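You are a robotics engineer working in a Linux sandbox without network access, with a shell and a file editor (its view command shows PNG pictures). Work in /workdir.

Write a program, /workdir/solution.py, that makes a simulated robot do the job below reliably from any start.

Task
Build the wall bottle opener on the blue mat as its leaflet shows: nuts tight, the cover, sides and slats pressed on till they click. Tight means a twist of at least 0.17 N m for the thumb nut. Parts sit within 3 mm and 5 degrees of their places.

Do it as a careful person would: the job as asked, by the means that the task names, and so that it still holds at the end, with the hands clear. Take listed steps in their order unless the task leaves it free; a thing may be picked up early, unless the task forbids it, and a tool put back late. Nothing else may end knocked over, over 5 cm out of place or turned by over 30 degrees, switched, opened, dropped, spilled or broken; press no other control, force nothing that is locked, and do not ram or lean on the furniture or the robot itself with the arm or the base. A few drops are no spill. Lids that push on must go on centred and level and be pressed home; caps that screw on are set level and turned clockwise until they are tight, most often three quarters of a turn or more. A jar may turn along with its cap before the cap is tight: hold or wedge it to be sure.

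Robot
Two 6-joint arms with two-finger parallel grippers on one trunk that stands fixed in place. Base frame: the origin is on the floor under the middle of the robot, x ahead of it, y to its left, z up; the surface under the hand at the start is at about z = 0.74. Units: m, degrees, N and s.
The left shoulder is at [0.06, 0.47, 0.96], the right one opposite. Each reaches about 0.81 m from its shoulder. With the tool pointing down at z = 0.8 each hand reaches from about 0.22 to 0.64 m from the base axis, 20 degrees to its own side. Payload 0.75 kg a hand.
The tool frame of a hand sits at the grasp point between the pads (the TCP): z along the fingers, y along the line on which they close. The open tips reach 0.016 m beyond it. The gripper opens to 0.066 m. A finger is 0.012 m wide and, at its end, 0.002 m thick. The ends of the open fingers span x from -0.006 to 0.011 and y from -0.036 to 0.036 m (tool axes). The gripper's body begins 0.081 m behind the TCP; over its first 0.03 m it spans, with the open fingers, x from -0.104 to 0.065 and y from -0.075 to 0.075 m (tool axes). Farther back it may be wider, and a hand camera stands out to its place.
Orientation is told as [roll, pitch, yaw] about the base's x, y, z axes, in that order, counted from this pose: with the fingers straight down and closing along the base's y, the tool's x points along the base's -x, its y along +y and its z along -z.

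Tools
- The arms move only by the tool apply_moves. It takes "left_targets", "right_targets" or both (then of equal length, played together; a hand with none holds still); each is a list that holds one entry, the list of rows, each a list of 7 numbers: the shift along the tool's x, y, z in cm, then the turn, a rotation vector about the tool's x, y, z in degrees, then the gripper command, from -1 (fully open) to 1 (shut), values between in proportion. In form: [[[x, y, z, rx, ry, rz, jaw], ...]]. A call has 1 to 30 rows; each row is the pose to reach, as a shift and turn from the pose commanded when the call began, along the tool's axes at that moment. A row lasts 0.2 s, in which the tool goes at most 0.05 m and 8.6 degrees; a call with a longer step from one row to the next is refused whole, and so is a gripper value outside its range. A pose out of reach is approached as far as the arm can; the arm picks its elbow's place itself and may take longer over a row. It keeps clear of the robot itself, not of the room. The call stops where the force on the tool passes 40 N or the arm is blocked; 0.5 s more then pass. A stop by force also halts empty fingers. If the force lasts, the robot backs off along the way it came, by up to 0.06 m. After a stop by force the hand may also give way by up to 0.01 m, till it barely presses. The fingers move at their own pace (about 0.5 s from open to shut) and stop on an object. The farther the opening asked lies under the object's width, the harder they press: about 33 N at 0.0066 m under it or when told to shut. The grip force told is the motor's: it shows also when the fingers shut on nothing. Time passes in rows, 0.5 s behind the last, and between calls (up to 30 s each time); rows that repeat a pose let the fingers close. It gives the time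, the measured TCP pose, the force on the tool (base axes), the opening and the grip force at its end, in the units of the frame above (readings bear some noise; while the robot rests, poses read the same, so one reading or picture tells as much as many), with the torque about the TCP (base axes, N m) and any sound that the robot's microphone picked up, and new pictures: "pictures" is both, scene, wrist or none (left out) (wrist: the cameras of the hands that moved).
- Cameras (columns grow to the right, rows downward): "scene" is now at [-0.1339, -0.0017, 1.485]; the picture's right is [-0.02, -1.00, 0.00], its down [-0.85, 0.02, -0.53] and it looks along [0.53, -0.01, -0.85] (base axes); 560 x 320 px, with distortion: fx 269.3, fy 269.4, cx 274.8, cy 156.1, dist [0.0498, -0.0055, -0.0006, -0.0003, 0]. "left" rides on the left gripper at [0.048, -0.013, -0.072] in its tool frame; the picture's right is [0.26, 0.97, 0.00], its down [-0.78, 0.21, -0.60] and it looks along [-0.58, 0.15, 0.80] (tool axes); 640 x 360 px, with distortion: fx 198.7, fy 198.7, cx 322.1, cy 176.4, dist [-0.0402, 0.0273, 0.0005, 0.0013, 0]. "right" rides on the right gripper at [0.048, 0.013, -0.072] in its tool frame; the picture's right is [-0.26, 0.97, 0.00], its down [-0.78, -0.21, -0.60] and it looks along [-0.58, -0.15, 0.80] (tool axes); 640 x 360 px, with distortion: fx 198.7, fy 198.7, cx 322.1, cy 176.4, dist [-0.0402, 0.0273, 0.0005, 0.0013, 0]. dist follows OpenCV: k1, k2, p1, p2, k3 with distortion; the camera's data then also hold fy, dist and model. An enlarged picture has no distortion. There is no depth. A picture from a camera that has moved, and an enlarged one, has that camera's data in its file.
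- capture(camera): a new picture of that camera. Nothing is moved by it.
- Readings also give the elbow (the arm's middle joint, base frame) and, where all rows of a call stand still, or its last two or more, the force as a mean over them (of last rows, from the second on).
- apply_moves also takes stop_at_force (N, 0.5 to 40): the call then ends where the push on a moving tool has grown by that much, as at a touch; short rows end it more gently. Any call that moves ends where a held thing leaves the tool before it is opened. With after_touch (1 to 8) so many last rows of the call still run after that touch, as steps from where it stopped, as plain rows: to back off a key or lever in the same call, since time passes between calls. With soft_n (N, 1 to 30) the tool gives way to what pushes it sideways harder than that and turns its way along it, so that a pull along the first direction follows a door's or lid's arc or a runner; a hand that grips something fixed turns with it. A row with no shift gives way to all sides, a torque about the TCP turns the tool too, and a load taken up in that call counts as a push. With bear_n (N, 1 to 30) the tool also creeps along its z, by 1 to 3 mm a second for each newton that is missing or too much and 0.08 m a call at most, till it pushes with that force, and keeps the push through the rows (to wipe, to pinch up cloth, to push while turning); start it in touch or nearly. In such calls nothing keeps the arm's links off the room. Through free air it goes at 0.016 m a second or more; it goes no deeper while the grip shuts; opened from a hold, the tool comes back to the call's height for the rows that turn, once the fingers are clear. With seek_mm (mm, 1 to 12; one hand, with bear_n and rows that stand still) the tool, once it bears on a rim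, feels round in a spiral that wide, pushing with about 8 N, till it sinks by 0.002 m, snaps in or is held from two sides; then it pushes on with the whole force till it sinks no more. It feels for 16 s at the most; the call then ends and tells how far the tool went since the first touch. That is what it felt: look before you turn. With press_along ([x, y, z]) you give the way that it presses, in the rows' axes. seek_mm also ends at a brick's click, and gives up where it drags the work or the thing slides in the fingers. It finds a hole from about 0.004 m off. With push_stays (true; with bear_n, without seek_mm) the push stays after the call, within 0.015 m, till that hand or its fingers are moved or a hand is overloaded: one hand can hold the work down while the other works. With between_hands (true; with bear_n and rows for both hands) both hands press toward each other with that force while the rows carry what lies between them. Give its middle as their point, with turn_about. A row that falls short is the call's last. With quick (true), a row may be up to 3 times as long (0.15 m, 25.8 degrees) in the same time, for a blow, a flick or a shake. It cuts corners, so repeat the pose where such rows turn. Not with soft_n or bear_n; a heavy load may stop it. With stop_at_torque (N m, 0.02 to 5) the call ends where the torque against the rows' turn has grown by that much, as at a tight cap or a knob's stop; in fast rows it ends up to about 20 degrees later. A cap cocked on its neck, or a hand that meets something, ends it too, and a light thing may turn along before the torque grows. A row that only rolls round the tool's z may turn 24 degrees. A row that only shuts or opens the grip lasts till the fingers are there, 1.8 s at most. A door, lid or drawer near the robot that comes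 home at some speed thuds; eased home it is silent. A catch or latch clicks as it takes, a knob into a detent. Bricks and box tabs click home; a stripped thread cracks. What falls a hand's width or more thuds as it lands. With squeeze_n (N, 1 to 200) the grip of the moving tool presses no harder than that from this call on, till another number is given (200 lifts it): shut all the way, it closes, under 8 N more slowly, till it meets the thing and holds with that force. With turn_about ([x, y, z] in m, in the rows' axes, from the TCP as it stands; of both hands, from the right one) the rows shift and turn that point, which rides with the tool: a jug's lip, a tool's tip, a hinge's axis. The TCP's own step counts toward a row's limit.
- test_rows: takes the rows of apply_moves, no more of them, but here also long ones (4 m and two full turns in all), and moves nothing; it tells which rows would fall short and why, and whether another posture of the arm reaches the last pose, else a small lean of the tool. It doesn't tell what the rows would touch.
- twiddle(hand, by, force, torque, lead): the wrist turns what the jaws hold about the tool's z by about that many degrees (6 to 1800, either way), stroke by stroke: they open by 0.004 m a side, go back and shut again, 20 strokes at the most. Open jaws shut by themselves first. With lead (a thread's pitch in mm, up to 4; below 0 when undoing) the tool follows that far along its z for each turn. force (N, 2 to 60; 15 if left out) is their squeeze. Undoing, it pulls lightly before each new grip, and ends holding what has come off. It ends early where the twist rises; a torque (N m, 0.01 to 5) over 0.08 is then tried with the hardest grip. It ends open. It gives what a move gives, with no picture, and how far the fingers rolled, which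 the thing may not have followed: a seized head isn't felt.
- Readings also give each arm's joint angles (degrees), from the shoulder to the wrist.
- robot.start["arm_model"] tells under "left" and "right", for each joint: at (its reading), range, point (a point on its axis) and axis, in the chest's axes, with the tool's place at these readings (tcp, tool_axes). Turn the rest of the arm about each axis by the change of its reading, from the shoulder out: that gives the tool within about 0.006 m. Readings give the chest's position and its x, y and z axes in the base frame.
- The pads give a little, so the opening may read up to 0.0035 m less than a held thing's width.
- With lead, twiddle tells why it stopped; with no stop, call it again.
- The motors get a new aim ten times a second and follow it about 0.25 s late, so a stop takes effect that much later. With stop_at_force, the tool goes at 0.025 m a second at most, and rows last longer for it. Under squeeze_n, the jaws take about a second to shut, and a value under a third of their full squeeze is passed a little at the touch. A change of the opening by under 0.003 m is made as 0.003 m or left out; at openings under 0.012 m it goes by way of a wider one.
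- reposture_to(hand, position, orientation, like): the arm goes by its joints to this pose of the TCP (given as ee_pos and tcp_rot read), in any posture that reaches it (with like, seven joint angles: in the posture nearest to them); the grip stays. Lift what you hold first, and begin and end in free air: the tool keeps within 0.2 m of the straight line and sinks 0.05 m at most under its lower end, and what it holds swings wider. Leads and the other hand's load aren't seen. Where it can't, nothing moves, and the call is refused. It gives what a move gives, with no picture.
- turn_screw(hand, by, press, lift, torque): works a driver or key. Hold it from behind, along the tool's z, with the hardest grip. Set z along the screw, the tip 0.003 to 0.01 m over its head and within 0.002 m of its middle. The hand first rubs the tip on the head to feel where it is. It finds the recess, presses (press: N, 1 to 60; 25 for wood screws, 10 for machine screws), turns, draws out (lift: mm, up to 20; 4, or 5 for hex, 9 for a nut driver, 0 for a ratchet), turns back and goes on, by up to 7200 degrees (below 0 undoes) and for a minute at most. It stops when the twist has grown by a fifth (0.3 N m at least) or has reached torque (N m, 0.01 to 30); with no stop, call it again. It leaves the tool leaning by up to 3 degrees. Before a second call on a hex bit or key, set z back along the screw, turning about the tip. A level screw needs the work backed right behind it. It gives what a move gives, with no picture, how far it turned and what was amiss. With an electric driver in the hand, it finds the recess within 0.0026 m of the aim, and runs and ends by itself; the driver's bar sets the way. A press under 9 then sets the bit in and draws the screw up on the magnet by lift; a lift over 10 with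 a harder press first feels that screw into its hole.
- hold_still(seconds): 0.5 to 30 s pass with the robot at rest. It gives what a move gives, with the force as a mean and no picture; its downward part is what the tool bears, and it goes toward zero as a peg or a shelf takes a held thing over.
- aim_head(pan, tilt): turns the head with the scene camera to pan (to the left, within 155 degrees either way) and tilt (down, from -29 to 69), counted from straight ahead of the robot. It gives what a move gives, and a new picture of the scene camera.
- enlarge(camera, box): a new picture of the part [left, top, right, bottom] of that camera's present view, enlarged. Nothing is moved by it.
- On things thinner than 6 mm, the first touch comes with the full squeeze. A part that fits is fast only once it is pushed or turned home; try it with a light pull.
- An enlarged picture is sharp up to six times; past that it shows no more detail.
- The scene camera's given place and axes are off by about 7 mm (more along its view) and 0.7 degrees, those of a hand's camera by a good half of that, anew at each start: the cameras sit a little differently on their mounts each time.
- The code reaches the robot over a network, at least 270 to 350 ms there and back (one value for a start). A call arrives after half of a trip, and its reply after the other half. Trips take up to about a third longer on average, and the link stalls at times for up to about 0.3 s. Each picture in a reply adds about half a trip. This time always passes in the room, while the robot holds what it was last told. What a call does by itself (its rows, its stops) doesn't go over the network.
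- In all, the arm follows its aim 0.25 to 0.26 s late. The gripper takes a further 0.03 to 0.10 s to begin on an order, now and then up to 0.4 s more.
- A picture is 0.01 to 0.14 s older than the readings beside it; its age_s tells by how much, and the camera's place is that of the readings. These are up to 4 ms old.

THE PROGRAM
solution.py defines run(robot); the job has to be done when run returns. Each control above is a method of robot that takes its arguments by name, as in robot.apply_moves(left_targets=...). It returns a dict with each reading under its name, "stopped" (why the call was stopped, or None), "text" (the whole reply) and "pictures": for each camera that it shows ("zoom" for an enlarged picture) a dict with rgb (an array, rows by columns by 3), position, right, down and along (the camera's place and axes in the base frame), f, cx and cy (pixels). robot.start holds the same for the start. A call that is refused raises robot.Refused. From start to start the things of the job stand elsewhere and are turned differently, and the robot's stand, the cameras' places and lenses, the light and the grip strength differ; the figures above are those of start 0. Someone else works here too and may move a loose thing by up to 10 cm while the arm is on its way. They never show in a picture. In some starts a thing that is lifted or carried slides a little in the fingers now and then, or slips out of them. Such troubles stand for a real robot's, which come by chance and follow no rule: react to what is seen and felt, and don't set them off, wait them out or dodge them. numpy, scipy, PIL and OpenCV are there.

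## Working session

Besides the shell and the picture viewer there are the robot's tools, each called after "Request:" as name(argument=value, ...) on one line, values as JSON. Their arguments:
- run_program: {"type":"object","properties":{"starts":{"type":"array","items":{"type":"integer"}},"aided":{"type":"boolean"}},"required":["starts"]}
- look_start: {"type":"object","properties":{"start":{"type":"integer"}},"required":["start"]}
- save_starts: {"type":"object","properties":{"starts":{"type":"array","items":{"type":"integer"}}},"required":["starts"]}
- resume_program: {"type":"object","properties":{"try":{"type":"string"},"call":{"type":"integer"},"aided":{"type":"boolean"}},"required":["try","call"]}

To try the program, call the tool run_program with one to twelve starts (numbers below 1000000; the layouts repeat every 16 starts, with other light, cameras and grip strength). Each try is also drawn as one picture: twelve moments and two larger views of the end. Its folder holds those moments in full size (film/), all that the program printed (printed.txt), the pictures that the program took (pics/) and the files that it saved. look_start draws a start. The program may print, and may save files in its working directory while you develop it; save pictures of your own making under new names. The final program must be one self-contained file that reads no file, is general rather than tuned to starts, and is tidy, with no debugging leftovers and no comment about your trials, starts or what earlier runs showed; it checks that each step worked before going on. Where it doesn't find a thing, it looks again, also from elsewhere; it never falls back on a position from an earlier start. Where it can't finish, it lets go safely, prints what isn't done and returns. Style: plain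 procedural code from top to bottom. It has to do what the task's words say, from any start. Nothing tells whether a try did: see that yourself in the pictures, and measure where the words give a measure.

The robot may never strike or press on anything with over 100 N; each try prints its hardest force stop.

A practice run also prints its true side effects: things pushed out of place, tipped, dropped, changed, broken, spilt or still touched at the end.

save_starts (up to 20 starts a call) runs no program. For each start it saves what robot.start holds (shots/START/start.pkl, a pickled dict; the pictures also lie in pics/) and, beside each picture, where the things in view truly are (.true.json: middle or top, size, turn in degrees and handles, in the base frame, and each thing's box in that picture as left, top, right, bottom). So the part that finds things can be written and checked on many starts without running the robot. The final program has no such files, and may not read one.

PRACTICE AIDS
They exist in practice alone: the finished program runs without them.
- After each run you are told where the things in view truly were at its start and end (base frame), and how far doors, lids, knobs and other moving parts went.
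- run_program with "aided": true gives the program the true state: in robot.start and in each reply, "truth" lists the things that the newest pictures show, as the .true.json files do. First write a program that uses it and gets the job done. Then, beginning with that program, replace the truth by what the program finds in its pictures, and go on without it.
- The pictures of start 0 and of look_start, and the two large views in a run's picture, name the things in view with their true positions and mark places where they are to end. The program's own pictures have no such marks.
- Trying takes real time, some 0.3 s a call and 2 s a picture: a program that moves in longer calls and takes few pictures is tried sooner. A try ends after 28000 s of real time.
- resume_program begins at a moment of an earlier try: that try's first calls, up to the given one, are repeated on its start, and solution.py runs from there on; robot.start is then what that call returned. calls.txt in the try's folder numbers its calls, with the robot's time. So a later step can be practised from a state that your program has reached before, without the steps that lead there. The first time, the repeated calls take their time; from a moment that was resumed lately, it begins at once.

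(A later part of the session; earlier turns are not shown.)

```bash
cd /workdir && cat src/e_plan.py
```

```text
# ---------------------------------------------------------------- planning grasps and ways

# Boxes round the right gripper's body in the tool's frame; the left one is its mirror image.
GRIPPER_BOXES = [(-28, 28, -75, 75, -112, -83), (-104, -28, -25, 25, -130, -83), (-28, 28, -32, 32, -200, -112),
                 (36, 60, 1, 25, -92, -68), (28, 64, -8, 32, -104, -84)]
ARM_RADIUS = 0.034
LEANS = np.arange(-35, 66, 5) * DEG
TURNS = range(0, 360, 10)
# Grasps of each part: places of the fingertips' middle (mm), turns of the closing line (degrees)
# and the width between the fingers (mm).
GRASPS = {
    'plinth': ([(x, 0, z) for x in range(-54, 55, 9) for z in (4, 7)], (0, 180), 52),
    'opener': ([(x, 0, z) for x in range(-48, 49, 8) for z in (2, 4.5)], (0, 180), 42),
    'nut': ([(0, 0, 12)], TURNS, 23.6),
    'slug': ([(0, 0, 12)], TURNS, 20),
    'cover': ([(0, 0, 11)], TURNS, 36),
    'bottom': ([(x, 0, 30) for x in range(-24, 25, 8)], (0, 180), 8),
    'side': ([(x, 0, 34) for x in range(-36, 37, 9)], (0, 180), 12),
    'slat': ([(0, y, z) for y in range(-30, 31, 10) for z in (3, 7)], (90, 270), 34),
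}
# How far over its place a part is let go where the fingers can't follow it all the way.
DROP = {'plinth': 0.005, 'opener': 0.007, 'slug': 0.004}
HOVER = 0.035
STROKE_OPENING, RIM_OPENING = 0.034, 0.031
# Grasps by which the board is dragged: a point on it, turns of the closing line and the width there.
HANDLES = {'inner stud': ((-0.045, 0, 0.033), TURNS, 0.0056), 'outer stud': ((-0.135, 0, 0.033), TURNS, 0.0056),
           'plinth': ((-0.1, 0, 0.028), (0, 180), 0.052), 'bottom': ((0.147, 0, 0.033), (90, 270), 0.008)}
# How far from the board's middle the mat's friction acts.
FRICTION_RADIUS = 0.15
# The cost above which a move isn't tried, and the cost of one more move.
COST_LIMIT, DETOUR = 14.0, 2.5


def things(job, *but):
    """Everything that stands on the table and whose place is known."""
    bodies = [job['bench'], job['surroundings'], job['board'], *[part for part in job['parts'] if part['state'] != 'held']]
    return [body for body in bodies if not any(body is other for other in but)]


def assembly(job):
    return [job['board'], *[part for part in job['parts'] if part['state'] == 'set']]


def surface_points(low, high, gap):
    axes = [np.linspace(a, b, int((b - a) / gap) + 2) for a, b in zip(low, high)]
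    points = np.stack(np.meshgrid(*axes), -1).reshape(-1, 3)
    return points[((points == low) | (points == high)).any(1)]


def gripper_points(hand, opening):
    """Points on the fingers and on the gripper's body, in the tool's frame."""
    tip, root = np.array(FINGER_HULLS[0]).reshape(2, 4, 3)
    rings = [tip + share * (root - tip) for share in np.linspace(0, 1, 9) ** 1.5]
    finger = np.vstack([*rings, *[(ring[:2] + ring[2:]) / 2 for ring in rings], FINGER_HULLS[1]]) * MM + (0, opening / 2, 0)
    body = np.vstack([surface_points(box[0::2], box[1::2], 22) for box in GRIPPER_BOXES]) * MM
    return np.vstack([finger, finger * (1, -1, 1)]), body * (1, -1 if hand == 'left' else 1, 1)


def placed(frames, points):
    return points @ np.swapaxes(frames[..., :3, :3], -1, -2) + frames[..., None, :3, 3]


def clearance(arm, grips, opening, obstacles, load=None):
    """The room left round the fingers, and round the rest of the arm, at each of these poses."""
    fingers, body = gripper_points(arm['hand'], opening)
    if load is not None:
        fingers = np.vstack([fingers, load])
    elbow = arm_at(arm['hand'], joints_for(arm, grips))[1]
    wrist = grips[:, :3, 3] - HAND * grips[:, :3, 2]
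    forearm = wrist[:, None] + np.linspace(0, 1, 10)[:, None] * (elbow - wrist)[:, None]
    rest = np.minimum(distance(placed(grips, body), obstacles, 0.03).min(1), distance(forearm, obstacles).min(1) - ARM_RADIUS)
    return distance(placed(grips, fingers), obstacles, 0.03).min(1), rest


def hand_pose(point, turn, lean, roll=0.0):
    """The tool's pose with its fingertips round a point. A lean above zero lowers the camera; a roll lowers one finger."""
    axes = about(2, turn) @ about(0, roll) @ DOWN @ about(1, -lean)
    return pose(axes, point - axes @ TIP)


def backed(grips, way):
    """The fingers' poses drawn back by this way, as nearly straight up as their faces allow."""
    up = UP - grips[..., :3, 1] * grips[..., 2:3, 1]
    return pose(place=way * up / np.linalg.norm(up, axis=-1, keepdims=True)) @ grips


def off_trunk(grips):
    body = grips[..., :3, 3] - 0.087 * grips[..., :3, 2]
    return (body[..., 0] > 0.262) | (body[..., 2] > 0.9)


def reach_costs(arm, grips):
    margin = np.minimum(*[joint_margin(joints_for(arm, raised(grips, height))) for height in (0, HOVER)])
    return np.where((margin > 0) & off_trunk(grips), 5 * np.exp(-np.abs(margin) / (5 * DEG)), np.inf)


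def room_costs(arm, grips, opening, obstacles):
    fingers, rest = clearance(arm, np.vstack([grips, raised(grips, HOVER)]), opening, obstacles)
    room = np.minimum(fingers, rest / 2 - 0.001).reshape(2, -1).min(0)
    return np.where(room > 0, 5 * np.exp(-np.abs(room) / 0.002), np.inf)


def lean_cost(lean):
    return ((lean / DEG - 20) / 25) ** 2


def cheapest(arm, awkward, stages, limit):
    """The best row of poses, with one pose out of each stage's row: its cost and those poses.

    A stage is an array of rows of poses, the fingers' opening and the obstacles. Room is checked only
    for the leaders.
    """
    costs = [reach_costs(arm, stage[0]) for stage in stages]
    checked = [cost == np.inf for cost in costs]
    while True:
        total = awkward + sum(cost.min(1) for cost in costs)
        leaders = np.argsort(total)[:6]
        if total[leaders[0]] >= limit:
            return np.inf, None
        picks = [(leaders[0], cost[leaders[0]].argmin()) for cost in costs]
        if all(done[pick] for done, pick in zip(checked, picks)):
            return total[leaders[0]], [stage[0][pick] for stage, pick in zip(stages, picks)]
        for (poses, opening, obstacles), cost, done in zip(stages, costs, checked):
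            todo = np.zeros(cost.shape, bool)
            todo[leaders[:, None], np.argsort(cost[leaders], kind='stable')[:, :3]] = True
            todo &= ~done
            if todo.any():
                cost[todo] += room_costs(arm, poses[todo], opening, obstacles)
                done |= todo


def open_for(width):
    return min(FULL_OPENING, width + 0.014)


def plan_transfer(job, part, goal, obstacles, drop=0.0, limit=COST_LIMIT):
    """The cheapest way for one hand to take a part to a goal among these obstacles; or None.

    Where room is short, the wide open fingers take a round part off their middle and draw it in.
    """
    kind, best = part['kind'], None
    points, turns, width = GRASPS[kind]
    ends = np.array([goal @ flat(0, 0, 0, turn * DEG) for turn in range(0, 360, 360 if kind in ROUND else SYMMETRY[kind])])
    rows = list(itertools.product(points, [turns] if kind in ROUND else [[turn] for turn in turns], LEANS))
    grasps = np.array([hand_pose(np.array(point) * MM, np.array(row) * DEG, lean) for point, row, lean in rows])
    awkward = np.array([lean_cost(lean) + (np.hypot(*point[:2]) / 28) ** 2 + 0.5 * (point[2] - points[0][2]) for point, _, lean in rows])
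    awkward += CHANCE.uniform(0, min(job['failures'], 3), len(awkward))
    setting, width = (raised(ends @ grasps, drop), width * MM + 0.008, obstacles), width * MM
    spare = (FULL_OPENING - width) / 2 - 0.004
    for aside, arm in itertools.product((0, spare, -spare) if kind in ROUND else (0,), job['arms']):
        opening = open_for(width + 2 * abs(aside))
        taking = (part['pose'] @ grasps @ flat(0, aside, 0), opening, things(job, part))
        cost, poses = cheapest(arm, awkward + 4 * (aside != 0), [taking, setting], limit)
        if poses is not None:
            grasp, limit = invert(part['pose']) @ poses[0], cost
            best = {'cost': cost, 'arm': arm, 'part': part, 'grasp': grasp, 'width': width, 'opening': opening,
                    'goal': raised(poses[1], -drop) @ flat(0, aside, 0) @ invert(grasp)}
    return best


def handles(job):
    """Where the fingers can hold the board as far as it is built."""
    kinds = [body['kind'] for body in assembly(job)]
    return [HANDLES[kind] for kind in ('plinth', 'bottom') if kind in kinds] or [HANDLES['inner stud'], HANDLES['outer stud']]


def dragged(job, point, shift):
    """The board's pose after one of its points was dragged along the table by this shift."""
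    frame, step = job['board']['pose'], np.r_[shift[:2], 0] / 4
    for _ in range(4):
        lever = frame[:3, :3] @ (point[0], point[1], 0)
        turn = np.cross(lever, step) / (FRICTION_RADIUS ** 2 + lever @ lever)
        frame = twisted(frame, np.r_[step, turn], frame[:3, 3] + lever)
    return frame


def with_board_at(job, frame):
    """The job as it will be with the board at this pose."""
    change, built = frame @ invert(job['board']['pose']), [id(body) for body in assembly(job)]
    parts = [dict(part, pose=change @ part['pose']) if id(part) in built else part for part in job['parts']]
    return dict(job, board=dict(job['board'], pose=frame), parts=parts)


def has_room(job, goal):
    """Whether the board can slide to this pose: on the mat for the most part, and clear of the tray and the loose parts."""
    board = job['board']
    now, then = [carry(invert(job['bench']['pose']) @ frame, board['shape']['corners'][:8])[:, :2] for frame in (board['pose'], goal)]
    inside = (then >= np.minimum(now.min(0), (-0.091, -0.232))) & (then <= np.maximum(now.max(0), (0.115, 0.232)))
    loose = [carry(part['pose'], surface_points(*part['shape']['solids'][0][1:], 0.01)) for part in job['parts'] if part['state'] == 'loose']
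    way = [dict(board, pose=frame) for frame in between(board['pose'], goal, 0.01)]
    return inside.all() and not (loose and distance(np.vstack(loose), way).min() < 0.004)


def plan_slide(job, handle, goal, limit=COST_LIMIT):
    """The cheapest way to drag the board to this pose by a handle; or None."""
    (point, turns, width), board, best = handle, job['board'], None
    rows = list(itertools.product(turns, LEANS))
    grasps = np.array([[hand_pose(np.array(point), turn * DEG, lean)] for turn, lean in rows])
    stages = [(frame @ grasps, open_for(width), things(with_board_at(job, frame))) for frame in (board['pose'], goal)]
    for arm in job['arms']:
        cost, poses = cheapest(arm, np.array([lean_cost(lean) for _, lean in rows]), stages, limit)
        if poses is not None:
            grasp, limit = invert(board['pose']) @ poses[0], cost
            best = {'move': 'slide', 'cost': cost, 'arm': arm, 'part': board, 'grasp': grasp, 'width': width,
                    'opening': open_for(width), 'goal': goal}
    return best


def plan_centring(job):
    """The slide that brings the board nearest to lying straight on the mat's middle; None if none helps much."""
    board, corners = job['board'], job['board']['shape']['corners'][:8]
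    across = invert(job['bench']['pose']) @ board['pose']
    centred = job['bench']['pose'] @ flat(0, 0, 0.002, np.sign(across[1, 0]) * np.pi / 2)

    def astray(frame):
        return np.sqrt(((carry(frame, corners) - carry(centred, corners)) ** 2).sum(1).mean())
    best, least = None, astray(board['pose']) - 0.004
    for handle, share in itertools.product(handles(job), (1, 0.5)):
        point = np.array(handle[0])
        goal = dragged(job, point, share * (carry(centred, point) - carry(board['pose'], point)))
        plan = astray(goal) < least and has_room(job, goal) and plan_slide(job, handle, goal, COST_LIMIT / 2)
        if plan:
            best, least = plan, astray(goal)
    return best


def rests(job, part):
    """Free places where the part can be put down."""
    if part['kind'] in ROUND:
        spots = [('board', flat(u, 0, 0.02)) for u in (0.06, 0.085, 0.11)]
        spots += [('bench', flat(x, -0.232, 0)) for x in np.arange(-0.24, 0.05, 0.04)]
        spots += [('bench', flat(x, y, 0.004)) for x in (-0.22, -0.13) for y in (-0.1, 0.08, 0.145)]
    elif part['kind'] in SLOTTED:
        spots = [('bench', slot) for slot in SLOTS]
    else:
        yaws = np.array({'slat': [0], 'plinth': [90], 'opener': [90, -90]}[part['kind']]) * DEG
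        spots = [('bench', flat(x, 0.145, 0.012, yaw)) for x in (-0.22, -0.175, -0.13) for yaw in yaws]
        spots += [('bench', flat(-0.175, y, 0.012, yaw + np.pi / 2)) for y in (-0.175, -0.14, -0.105) for yaw in yaws]
    others = [body for body in things(job, part) if body['kind'] in GRASPS]
    points = surface_points(part['shape']['corners'].min(0), part['shape']['corners'].max(0), 0.01)
    frames = [job[body]['pose'] @ spot for body, spot in spots]
    return [frame for frame in frames if distance(carry(frame, points), others).min() > 0.012
            and all(size(frame[:3, 3] - blocked) > 0.01 for blocked in job['blocked rests'])]


def plan_fit(job, part, place, limit):
    """The next move that brings a part to its place: straight there, or first to a rest from where a
    hand can do that better. None if there is none within the limit."""
    goal, drop = job['board']['pose'] @ place, DROP.get(part['kind'], 0)
    without = dict(job, parts=[other for other in job['parts'] if other is not part])
    best = plan_transfer(job, part, goal, things(without), drop, limit)
    if best is not None:
        best, limit = dict(best, move='fit'), best['cost']
    for rest in rests(job, part) if limit > DETOUR else []:
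        then = plan_transfer(without, dict(part, pose=rest), goal, things(without), drop, limit - DETOUR)
        plan = then and plan_transfer(job, part, rest, things(without), 0, 2 * (limit - DETOUR - then['cost']))
        if plan is not None:
            limit = DETOUR + then['cost'] + plan['cost'] / 2
            best = dict(plan, move='rest', cost=limit)
    return best


def rim_grasps(job, arm, nut, guesses):
    """Poses that hold a nut's knob with one finger lower than the other, and the least margin that each leaves.

    A guess is a turn, a lean, a roll, and a shift of the fingers along their x and their z.
    """
    centre = carry(nut['pose'], UP * 0.0145)
    grips = hand_pose(centre, *guesses.T[:3]) @ pose(place=np.insert(guesses[:, 3:], 1, 0, axis=1))
    level = grips[:, :3, 1] * (1, 1, 0)
    rim = 0.0118 * level / np.linalg.norm(level, axis=1, keepdims=True)
    flanks = np.stack([side * rim + height * UP for side in (1, -1) for height in np.linspace(-0.0065, 0.0065, 5)], 1)
    across, _, along = placed(invert(grips), centre + flanks).T
    on_pads = np.minimum(0.016 - along, 0.006 + 0.2 * (0.016 - along) - np.abs(across)).reshape(2, 5, -1).max(1).min(0)
    both = np.array([grips, backed(grips, HOVER)])
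    margins = np.minimum(on_pads, (joint_margin(joints_for(arm, both)).min(0) / DEG + 2.3) * 0.003)
    near = margins > -0.002
    fingers, rest = clearance(arm, both[:, near].reshape(-1, 4, 4), RIM_OPENING, things(job, nut))
    margins[near] = np.minimum(margins[near], np.minimum(2 * fingers + 0.003, rest / 2 + 0.005).reshape(2, -1).min(0))
    return grips, np.where(near, margins, -1)


def plan_fetch(job, nut):
    """A way to bring a nut that no level grasp reaches to a rest, with one finger lower than the other; or None."""
    best, least = None, 0
    for arm, side in itertools.product(job['arms'], (1, -1)):
        low = np.array([0, -60 * DEG, (26 * side - 16) * DEG, -0.005, -0.004])
        high = np.array([360 * DEG, 65 * DEG, (26 * side + 16) * DEG, 0.005, 0.01])
        guesses = CHANCE.uniform(low, high, (20000, 5))
        for scatter in (6, 4, 3, 2, 1, 1):
            guesses = guesses[np.argsort(-rim_grasps(job, arm, nut, guesses)[1])[:25]]
            near = CHANCE.normal(np.repeat(guesses, 16, axis=0), scatter * np.array([DEG, DEG, DEG, 0.3 * MM, 0.3 * MM]))
            guesses = np.vstack([guesses, np.clip(near, low, high)])
        grips, margins = rim_grasps(job, arm, nut, guesses)
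        grasp, roll = invert(nut['pose']) @ grips[margins.argmax()], abs(guesses[margins.argmax(), 2])
        width = 0.0236 * np.cos(roll) + 0.013 * np.sin(roll)
        rest = best_rest(arm, dict(nut, grip=invert(grasp), width=width), rests(job, nut), things(job, nut))
        if margins.max() > least and rest is not None:
            least = margins.max()
            best = {'move': 'rest', 'cost': least, 'arm': arm, 'part': nut, 'grasp': grasp, 'width': width,
                    'opening': RIM_OPENING, 'goal': rest, 'any hold': True}
    return best


def plan_step(job, kind, place):
    """The next move toward this step; or None. Where the place is hard to reach, it slides the board.

    Of two nuts the harder one is fetched first, while there is more room round it.
    """
    parts = []
    for part in job['parts']:
        if part['kind'] == kind and part['state'] == 'loose':
            if plan_transfer(job, part, part['pose'], things(job, part), 0, 1.6 * COST_LIMIT):
                parts.append(part)
            elif kind == 'nut' and part['pose'][2, 2] > 0.9 and (plan := plan_fetch(job, part)):
                return plan
    plans = sorted(filter(None, (plan_fit(job, part, place, COST_LIMIT) for part in parts)), key=lambda plan: plan['cost'])
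    if kind == 'nut' and plans and not job['failures']:
        return next((plan for plan in plans if plan['part'].get('came from') is not None), plans[-1])
    best, limit = (plans[0], plans[0]['cost']) if plans else (None, COST_LIMIT)
    shifts = itertools.product((-0.04, -0.033, -0.026, -0.018, -0.01, 0), (0, -0.02, 0.02, -0.04, 0.04, -0.06, 0.06))
    for shift, handle, part in itertools.product(sorted(shifts, key=size)[1:], handles(job), parts):
        extra, goal = 1.6 * DETOUR + size(shift) / 0.03, dragged(job, handle[0], np.array(shift))
        plan = limit > extra and has_room(job, goal) and plan_slide(job, handle, goal, 4 * (limit - extra))
        then = plan and plan_fit(with_board_at(job, goal), part, place, limit - extra - plan['cost'] / 4)
        if then:
            best, limit = plan, extra + then['cost'] + plan['cost'] / 4
    return best or plan_centring(job)


def best_rest(arm, part, places, obstacles):
    """The one of these places at which a hand can best put down a part that it holds; or None."""
    turns = np.arange(0, 360, SYMMETRY[part['kind']]) * DEG
    grips = np.reshape([place @ flat(0, 0, 0, turns) @ invert(part['grip']) for place in places], (-1, len(turns), 4, 4))
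    far = np.array([size(place[:3, 3] - part['pose'][:3, 3]) for place in places]) / 0.15
    for spare, limit in ((0.024, COST_LIMIT), (0.008, 3 * COST_LIMIT)):
        poses = places and cheapest(arm, far, [(raised(grips, 0.002), part['width'] + spare, obstacles)], limit)[1]
        if poses:
            return raised(poses[0], -0.002) @ part['grip']
    return None


def plan_touch(job, point):
    """The arm and the pose with which shut fingertips come best to this point; or None."""
    leans = LEANS[np.abs(LEANS) < 36 * DEG]
    grips = np.array([hand_pose(point, np.array(TURNS) * DEG, lean) for lean in leans])
    plans = [(*cheapest(arm, (leans / (15 * DEG)) ** 2, [(grips, 0, things(job))], COST_LIMIT), arm) for arm in job['arms']]
    _, poses, arm = min(plans, key=lambda plan: plan[0])
    return poses and (arm, poses[0])


def nut_centre(job, nut):
    return carry(job['board']['pose'] @ nut['place'], UP * 0.016)


def plan_stroke(job, nut):
    """The arm, the turns and the lean of a long and easy clockwise stroke round a nut on its stud; or None."""
    turns, best, limit = -np.array(TURNS) * DEG, None, COST_LIMIT
    for arm, lean in itertools.product(job['arms'], LEANS[LEANS > 0]):
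        grips = hand_pose(nut_centre(job, nut), turns, lean)
        costs = reach_costs(arm, grips) + lean_cost(lean)
        some = costs < limit
        if some.any():
            costs[some] += room_costs(arm, grips[some], STROKE_OPENING, things(job, nut))
        joints = joints_for(arm, grips)
        costs[np.abs(joints - np.roll(joints, 1, axis=0)).max(1) > 40 * DEG] = np.inf
        for first, span in itertools.product(range(len(grips)), (3, 6, 9, 12, 15)):
            cost = costs[(first + np.arange(span + 1)) % len(grips)].max() + 30 / span
            if cost < limit:
                best, limit = (arm, turns[first] - np.arange(0, 10 * span + 1, 7.5) * DEG, lean), cost
    return best


def stretch(arm, first, last):
    """Closely spaced joint readings from first to last, without the first."""
    twist = difference(*arm_at(arm['hand'], np.array([first, last]))[0])
    count = int(np.ceil(max(size(twist[:3]) / 0.025, np.abs(last - first).max() / (5 * DEG))))
    return np.linspace(first, last, count + 1)[1:]


def plan_way(job, arm, goal):
    """Joint readings that lead to the goal's clear of everything, round one corner near each end; or None."""
    ends = np.array([arm['joints'], goal])
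    load = None if arm['held'] is None else carry(arm['held']['grip'], arm['held']['shape']['corners'])

    def room_at(path):
        grips = true_tool(arm, path, arm['error']) @ arm['fingers']
        room = np.minimum(*clearance(arm, grips, arm['opening'], things(job), load))
        return np.where(off_trunk(grips), room, -1), grips[:, :3, 3]
    end_rooms, end_places = room_at(ends)

    def lack(first, last):
        """By how much the way misses the room that is asked, which grows with the distance from both ends."""
        path = stretch(arm, first, last)
        if not len(path):
            return 0
        rooms, places = room_at(path)
        asked = (0.8 * end_rooms + 0.15 * np.linalg.norm(places[:, None] - end_places, axis=2)).min(1)
        return max(0, (np.minimum(asked, 0.022) - rooms).max()) if rooms.min() > min(0, end_rooms.min() - 0.001) else 1
    lifts = np.array([(0, -lift - fold, fold, 0, 0, 0) for fold in (0, 12, 30) for lift in (0, 4, 8, 13, 20, 28)])
    swerves = CHANCE.normal((0, -20, 8, 0, 0, 0), (12, 12, 18, 20, 20, 25), (40, 6))
    best, least = None, 0.008
    for shifts, count in ((lifts[:1], 1), (lifts, 40), (swerves, 80)):
        corners = []
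        for end in ends:
            low, high = np.minimum(JOINT_RANGE[0] + 2 * DEG, end), np.maximum(JOINT_RANGE[1] - 2 * DEG, end)
            corners.append([(lack(corner, end), corner) for corner in np.clip(end + shifts * DEG, low, high)])
        pairs = [(max(a[0], b[0]), size(a[1] - ends[0]) + size(b[1] - ends[1]), a[1], b[1]) for a, b in itertools.product(*corners)]
        for worst, _, first, last in sorted(pairs, key=lambda pair: pair[0] * 300 + pair[1])[:count]:
            worst = worst if worst >= least else max(worst, lack(first, last))
            if worst < least:
                least = worst
                best = np.vstack([stretch(arm, *part) for part in ((ends[0], first), (first, last), (last, goal))] + [goal])
            if least == 0:
                return best
    return best
```

```bash
cd /workdir && cat src/h_run.py src/c_find.py
```

```text
# ---------------------------------------------------------------- the job

# The leaflet's steps: the part, and its place on the board (mm and degrees).
STEPS = [(kind, flat(u * MM, v * MM, z * MM, yaw * DEG)) for kind, u, v, z, yaw in (
    ('plinth', -90, 0, 20, 0), ('opener', -90, 0, 30, 0), ('nut', -135, 0, 35, 0), ('nut', -45, 0, 35, 0),
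    ('slug', 16, 0, 20, 0), ('cover', 16, 0, 20, 0), ('bottom', 147.15, 0, 12, 90),
    ('side', 108, 43, 10.6, 0), ('side', 108, -43, 10.6, 0), ('slat', 137, 0, 62.6, 0), ('slat', 79, 0, 62.6, 0))]


def do_step(job, kind, place):
    """Brings a part of this kind to its place, making up for what goes wrong. Returns whether that step is done."""
    job['failures'] = 0
    for _ in range(16):
        plan = plan_step(job, kind, place)
        job['log']('PLAN', kind, plan and (plan['move'], plan['arm']['hand'], round(float(plan['cost']), 1), round(-np.arcsin(plan['grasp'][2, 0]) / DEG), np.round(carry(plan['grasp'], TIP) * 1e3)))
        arm, part, worked = None, None, False
        if plan is None:
            useless = [body for body in job['parts'] if body['kind'] == kind and body['state'] == 'loose']
            job['sought in vain'] = [(kind, middle_of(body)) for body in useless] * 2
        elif plan['move'] == 'slide':
            worked = slide_board(job, plan)
        else:
            arm, part = plan['arm'], plan['part']
            part['place'] = invert(job['board']['pose']) @ plan['goal']
            if pick_up(job, plan):
                worked = put_down(job, arm, plan['goal']) if plan['move'] == 'rest' else fit_part(job, arm)
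            if worked and plan['move'] == 'fit':
                return kind != 'nut' or any(screw_tight(job, part) for _ in range(2))
            worked |= 'outdated' in plan
        if not worked:
            job['log']('FAILED', kind)
            job['failures'] += 1 if plan else 3
            known = arm is not None and arm['held'] is not None and free_hand(job, arm)
            if job['failures'] > 7:
                break
            survey(job, None if known else part)
    return False


def centre_board(job):
    """Slides the board back to the mat's middle as far as it has left that."""
    for _ in range(4):
        plan = plan_centring(job)
        if plan is None:
            return
        if not slide_board(job, plan):
            survey(job)


def steps_for(job):
    """The leaflet's steps, with the side that is farther from the robot before the other."""
    steps = list(STEPS)
    steps[7:9] = sorted(steps[7:9], key=lambda step: -(job['board']['pose'] @ step[1])[0, 3])
    return steps


def make_job(robot):
    return {'robot': robot, 'arms': [make_arm(robot, hand) for hand in HANDS], 'scene fix': np.eye(4), 'parts': [],
            'sought in vain': [], 'blocked rests': [], 'failures': 0}


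def run(robot):
    job = make_job(robot)
    left = list(STEPS)
    try:
        if not get_ready(job):
            print('Nothing is done: the board and the mat were not found.')
            return
        left = steps_for(job)
        while left and do_step(job, *left[0]):
            left.pop(0)
            if len(left) in (3, 0):
                centre_board(job)
    except robot.Refused as refusal:
        print('The robot refused a call:', refusal)
    try:
        for arm in job['arms']:
            if arm['held'] is not None:
                free_hand(job, arm)
            go_home(job, arm)
    except robot.Refused as refusal:
        print('The hands could not be taken clear:', refusal)
    print('Not done: ' + ', '.join(kind for kind, _ in left) if left else 'The bottle opener is built.')
# ---------------------------------------------------------------- finding things

# Lit and shaded tone of each part against the table's: log brightness, red over green, green over blue.
TONES = {
    'plinth': ((1.1, -0.25, -0.11), (0.5, -0.09, 0.11)), 'opener': ((0.0, -0.23, -0.18), (-0.9, -0.2, -0.17)),
    'bottom': ((0.55, 0.03, 0.13), (-0.55, 0.26, 0.48)), 'side': ((0.8, -0.1, 0.14), (-0.4, 0.17, 0.55)),
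    'slat': ((0.22, 0.47, 0.08), (-0.3, 0.6, 0.25)), 'nut': ((1.0, -0.19, 0.04), (-0.75, 0.2, 0.68)),
    'slug': ((1.2, -0.34, -0.24), (-0.4, -0.08, 0.05)), 'cover': ((0.7, -0.15, 0.04), (0.0, -0.05, 0.19))}
# The turn about its own z after which a part looks and fits the same.
SYMMETRY = {'board': 360, 'plinth': 180, 'opener': 360, 'bottom': 180, 'side': 180, 'slat': 180,
            'nut': 15, 'slug': 15, 'cover': 15}
ROUND = ('nut', 'slug', 'cover')
SLOTTED = ('side', 'bottom')
# How a part may lie after a fall: turned about its own x by so many degrees.
TIPPED = {'nut': (90, 180), 'slug': (90,), 'cover': (90, 180), 'bottom': (90,), 'side': (90,)}
# Where the board's middle is looked for, from the robot; and the parts, from the mat's middle.
BOARD_AREA = np.array([[0.38, -0.25], [0.75, 0.33]])
AREA = np.array([[-0.30, -0.28], [0.18, 0.32]])


def grid(low, high, step):
    x, y = np.meshgrid(np.arange(low[0], high[0], step), np.arange(low[1], high[1], step), indexing='ij')
    return np.stack([x, y, 0 * x], -1)


BOARD_SHIFTS = grid((-0.02, -0.008), (0.021, 0.009), 0.004)[:, ::2].reshape(-1, 3)


def find_mat(picture, board):
    """The pose of the rectangle of the mat's size that best covers the blue near the board; or None."""
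    step = 0.002
    points = grid(board['pose'][:2, 3] - (0.25, 0.35), board['pose'][:2, 3] + (0.25, 0.35), step) + UP * TABLE
    pixels, depth = project(picture, points)
    covered = hidden(points.reshape(-1, 3), picture['pose'][:3, 3], board).reshape(depth.shape)
    shown = in_frame(picture, pixels, depth) & ~covered
    colour = np.log(colours_at(picture, pixels) + 8)
    colour -= np.median(colour[shown], axis=0)
    blue = np.minimum((colour[..., 2] - colour[..., 0]) / 0.8, (colour[..., 2] - colour[..., 1]) / 0.43)
    blue = np.clip((blue - 0.35) / 0.25, -0.6, 1) * shown
    best = (0.04, None)
    for yaw in np.arange(-25, 25.1, 1) * DEG:
        offset = grid((-0.2, -0.2), (0.201, 0.201), step) @ about(2, yaw)
        kernel = (np.abs(offset[..., :2]) < (0.075, 0.18)).all(-1)
        merit = cv2.filter2D(blue, -1, kernel / kernel.sum(), borderType=cv2.BORDER_CONSTANT)
        merit[np.linalg.norm(points - board['pose'][:3, 3], axis=-1) > 0.16] = 0
        if merit.max() > best[0]:
            best = (merit.max(), flat(*points.reshape(-1, 3)[merit.argmax()], yaw))
    return best[1]


def joined(tiles):
    """One picture out of several enlarged ones of the same view."""
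    def inner(picture):
        return np.array([[picture['focal'][0], 0, picture['centre'][0]],
                         [0, picture['focal'][1], picture['centre'][1]], [0, 0, 1]])
    whole = dict(tiles[0])
    sizes = [np.array(tile['image'].shape[1::-1]) for tile in tiles]
    maps = [inner(whole) @ whole['pose'][:3, :3].T @ tile['pose'][:3, :3] @ np.linalg.inv(inner(tile)) for tile in tiles]
    corners = np.vstack([cv2.perspectiveTransform(np.array([[(0.0, 0.0), span]]), warp)[0] for span, warp in zip(sizes, maps)])
    low = np.ceil(corners.min(0))
    span = tuple((corners.max(0) - low - 1).astype(int))
    total, weight = 0, 1e-9
    for tile, warp in zip(tiles, maps):
        warp = np.array([[1, 0, -low[0]], [0, 1, -low[1]], [0, 0, 1]]) @ warp
        fade = np.outer(*[np.bartlett(n) + 0.01 for n in tile['image'].shape[:2]]).astype(np.float32)
        fade = cv2.warpPerspective(fade, warp, span)[..., None]
        total = total + fade * cv2.warpPerspective(tile['image'], warp, span, borderMode=cv2.BORDER_REPLICATE)
        weight = weight + fade
    whole.update(image=(total / weight).astype(np.float32), centre=whole['centre'] - low)
    return whole


def tone_match(job, picture, kind, pixels):
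    """From 0 to 1: how well the colour at each pixel suits this kind of part."""
    if 'table tone' not in picture:
        places, depth = project(picture, carry(job['bench']['pose'], grid((-0.28, -0.26), (0.14, 0.24), 0.01)))
        places = places[in_frame(picture, places, depth)]
        picture['table tone'] = np.median(colours_at(picture, places[None])[0], axis=0) if len(places) else 90.0
    rows = np.resize(pixels, (len(pixels) // 1000 + 1, 1000, 2))
    level = np.log((colours_at(picture, rows).reshape(-1, 3)[:len(pixels)] + 8) / (picture['table tone'] + 8))
    leeway = (0.3, 0.08, 0.12)
    tone = np.column_stack([level.mean(1), -np.diff(level)]) / leeway
    lit, shaded = np.array(TONES[kind]) / leeway
    share = np.clip((tone - lit) @ (shaded - lit) / size(shaded - lit) ** 2, 0, 1)
    return np.exp(-0.5 * ((tone - lit - np.outer(share, shaded - lit)) ** 2).sum(1))


def colour_match(job, picture, body, screens):
    corners = body['shape']['corners']
    mix = np.random.default_rng(0).dirichlet(np.full(len(corners), 2.5 / len(corners)), 60)
    points = carry(body['pose'], mix @ corners)
    pixels, depth = project(picture, points)
    shown = in_frame(picture, pixels, depth)
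    for screen in screens:
        shown &= ~hidden(points, picture['pose'][:3, 3], screen)
    return tone_match(job, picture, body['kind'], pixels[shown]).mean() if shown.sum() > 3 else 0.0


def resting_height(job, kind, points):
    """The height of what a part rests on when its middle is over these points."""
    reach = 0.45 * SHAPES[kind]['radius']
    if kind == 'board':
        return np.full(points.shape[:-1], TABLE + 0.002)
    height = np.full(points.shape[:-1], TABLE)
    for body, count in ((job['bench'], None), (job['board'], 1)):
        local = carry(invert(body['pose']), points)[..., :2]
        for _, low, high in body['shape']['solids'][:count]:
            over = ((local > low[:2] - reach) & (local < high[:2] + reach)).all(-1)
            height = np.where(over, np.maximum(height, body['pose'][2, 3] + high[2]), height)
    return height


def lying(kind, tipped):
    """The pose of a part that rests with its middle over the origin."""
    turn = about(0, tipped * DEG)
    middle = turn @ SHAPES[kind]['middle']
    return pose(turn, (-middle[0], -middle[1], -(SHAPES[kind]['corners'] @ turn.T)[:, 2].min()))


def unexplained(picture, maps, known):
    """The edge maps with what the known bodies account for toned down."""
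    covered = np.zeros(maps.shape[1:], np.uint8)
    for body in known:
        corners, depths = project(picture, carry(body['pose'], body['shape']['corners']))
        if body['kind'] in TONES and depths.min() > 0.01:
            cv2.fillConvexPoly(covered, cv2.convexHull(np.int32(corners / 2)), 1)
        elif body['kind'] in ('board', 'bench'):
            for pixel in edge_samples(picture, [body], spacing=3)['pixel']:
                cv2.circle(covered, np.int32(pixel / 2 + 0.5), 2, 1, -1)
    return np.where(covered > 0, np.float32(0.25), np.minimum(maps, 0.7))


def likely_poses(job, picture, kind, tipped, screens):
    """The places and turns at which the picture's edges look most like the part."""
    shape, rest = SHAPES[kind], lying(kind, tipped)
    step = max(0.0025, shape['radius'] / 26)
    if kind == 'board':
        places = grid(*BOARD_AREA, step).reshape(-1, 3)
    else:
        places = carry(job['bench']['pose'], grid(*AREA, step).reshape(-1, 3))
    places[:, 2] = resting_height(job, kind, places)
    middles = places + carry(rest, shape['middle'])
    pixels, depth = project(picture, middles)
    tone = np.ones(len(places))
    if kind != 'board':
        upper = project(picture, places + 1.9 * carry(rest, shape['middle']))[0]
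        tone = np.maximum(tone_match(job, picture, kind, pixels), tone_match(job, picture, kind, upper))
    keep = in_frame(picture, pixels, depth) & (tone > 0.08) & (distance(middles, screens, 0.01) > 0.002)
    if not keep.any():
        return []
    places, pixels = places[keep], pixels[keep]
    maps = unexplained(picture, edge_maps(picture, 6 if kind == 'board' else 3), screens)
    yaws = [0] if kind in ROUND and tipped != 90 else np.arange(0, 360 if tipped else SYMMETRY[kind], 4 if step > 0.003 else 6)
    merit = np.zeros((len(places), len(yaws)))
    cells = np.unique(places[:, :2] // (0.1 * np.median(depth[keep])), axis=0, return_inverse=True)[1].ravel()
    for cell in range(cells.max() + 1):
        inside = np.nonzero(cells == cell)[0]
        anchor = inside[len(inside) // 2]
        for column, yaw in enumerate(yaws):
            frame = flat(*places[anchor], yaw * DEG) @ rest
            points, along, _ = outline(shape, carry(invert(frame), picture['pose'][:3, 3]))
            some = slice(0, None, len(points) // 70 + 1)
            template = project(picture, carry(frame, points[some]))[0]
            tangent = project(picture, carry(frame, points[some] + 1e-4 * along[some]))[0] - template
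            merit[inside, column] = edge_support(maps, pixels[inside, None] + template - pixels[anchor], tangent[:, ::-1] * (1, -1))
    merit *= 1 + tone[keep, None]
    found = []
    while len(found) < 50 and merit.max() > 0:
        row, column = np.unravel_index(merit.argmax(), merit.shape)
        found += [flat(*places[row], (yaws[column] + flip) * DEG) @ rest for flip in range(0, SYMMETRY[kind], 180)]
        merit[np.linalg.norm(places[:, :2] - places[row, :2], axis=1) < 2.5 * step] = 0
    return found


def middle_of(body):
    return carry(body['pose'], body['shape']['middle'])


def in_line(picture, body, others):
    """Whether the body only covers a known one of its kind."""
    eye = picture['pose'][:3, 3]
    ray = (middle_of(body) - eye) / size(middle_of(body) - eye)
    return any(other['kind'] == body['kind'] and size(np.cross(middle_of(other) - eye, ray)) < 0.008 for other in others)


def bar_contrast(picture, opener):
    """Above zero if the opener's shiny bar is at the end where its pose has it."""
    spots = (grid((19, -8), (25.1, 8.1), 1) + (0, 0, 12)) * MM
    bar, hood = [colours_at(picture, project(picture, carry(opener['pose'], spots * (end, 1, 1)))[0]) for end in (1, -1)]
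    return np.ptp(bar.mean((1, 2))) - np.ptp(hood.mean((1, 2)))


def merit_of(job, picture, body, screens):
    """From 0 to 1: how well a fitted body agrees with the picture and with what else is known."""
    others = [screen for screen in screens if screen['kind'] != 'bench']
    inner = carry(body['pose'], 0.7 * body['shape']['corners'] + 0.3 * body['shape']['middle'])
    if distance(inner, others, 0.01).min() < 0 or in_line(picture, body, others):
        return 0
    if sum(kind == body['kind'] and size(middle - middle_of(body)) < 0.008 for kind, middle in job['sought in vain']) > 1:
        return 0
    if body['kind'] == 'opener' and bar_contrast(picture, body) < 0:
        return 0
    merit = body['match'] * body['seen'] / (body['seen'] + 3)
    if body['kind'] == 'board':
        return merit
    by_leaflet = carry(invert(job['bench']['pose']), middle_of(body))[0] > 0.115
    return merit * min(1, 0.4 + colour_match(job, picture, body, screens)) * (0.85 if by_leaflet else 1)


def search(job, picture, kind, screens, tipped=0, least=0.47):
    """The body of this kind that fits the picture best, apart from those that are known; or None."""
    maps = np.minimum(edge_maps(picture, 6 if kind == 'board' else 3), 0.7)
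    bodies = []
    for frame in likely_poses(job, picture, kind, tipped, screens):
        body = {'kind': kind, 'shape': SHAPES[kind], 'pose': frame}
        samples = edge_samples(picture, [body], screens)
        if len(samples['pixel']) > 8:
            body.update(seen=len(samples['pixel']), match=edge_support(maps, samples['pixel'], samples['normal']))
            bodies.append(body)
    bodies = sorted(bodies, key=lambda body: -merit_of(job, picture, body, screens))[:6]
    if kind in SLOTTED and not tipped:
        bodies += [{'kind': kind, 'shape': SHAPES[kind], 'pose': job['bench']['pose'] @ slot} for slot in SLOTS]
    for body in bodies:
        rough_fit(picture, [body], screens, mover([body], spread(0.005 if kind == 'board' else 0.0015, 0, 0, 2 * DEG)))
        fine_fit([picture], [body], screens, [mover([body], spread(0.004, 0.006 if kind == 'board' else 0.001, 0, 3 * DEG))])
        body['merit'] = merit_of(job, picture, body, screens)
    return max((body for body in bodies if body['merit'] > least), key=lambda body: body['merit'], default=None)


def refit(picture, body, shifts):
    """The best of the fits of a lying body that begin at these shifts from its pose."""
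    trials = [dict(body, pose=pose(place=shift) @ body['pose']) for shift in shifts]
    for trial in trials * 2:
        fine_fit([picture], [trial], [], [mover([trial], spread(0.006, 0.004, 0, 3 * DEG))])
    return max(trials, key=lambda trial: trial['match'])


def find_bench(job, picture):
    """Finds the board, the mat and the tray, and corrects the picture's pose by their known sizes."""
    board = search(job, picture, 'board', [], least=0.3)
    if board is None:
        return False
    board = refit(picture, board, BOARD_SHIFTS)
    sight = board['pose'][:3, 3] - picture['pose'][:3, 3]
    board['pose'][:3, 3] += sight * (TABLE + 0.002 - board['pose'][2, 3]) / sight[2]
    movers = [mover([picture], spread(0.007, 0.01, 0.7 * DEG, 0.7 * DEG)), mover([board], spread(0.02, 0, 0, 3 * DEG))]
    fine_fit([picture], [board], [], movers)
    mat = find_mat(picture, board)
    if mat is None:
        return False
    bench = {'kind': 'bench', 'shape': SHAPES['bench'], 'pose': mat}
    fine_fit([picture], [bench, board], [], movers + [mover([bench], spread(0.004, 0, 0, DEG))])
    job.update(board=board, bench=bench, surroundings={'kind': 'surroundings', 'shape': SURROUNDINGS, 'pose': bench['pose']})
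    return bench['match'] > 0.35 and board['match'] > 0.6
```

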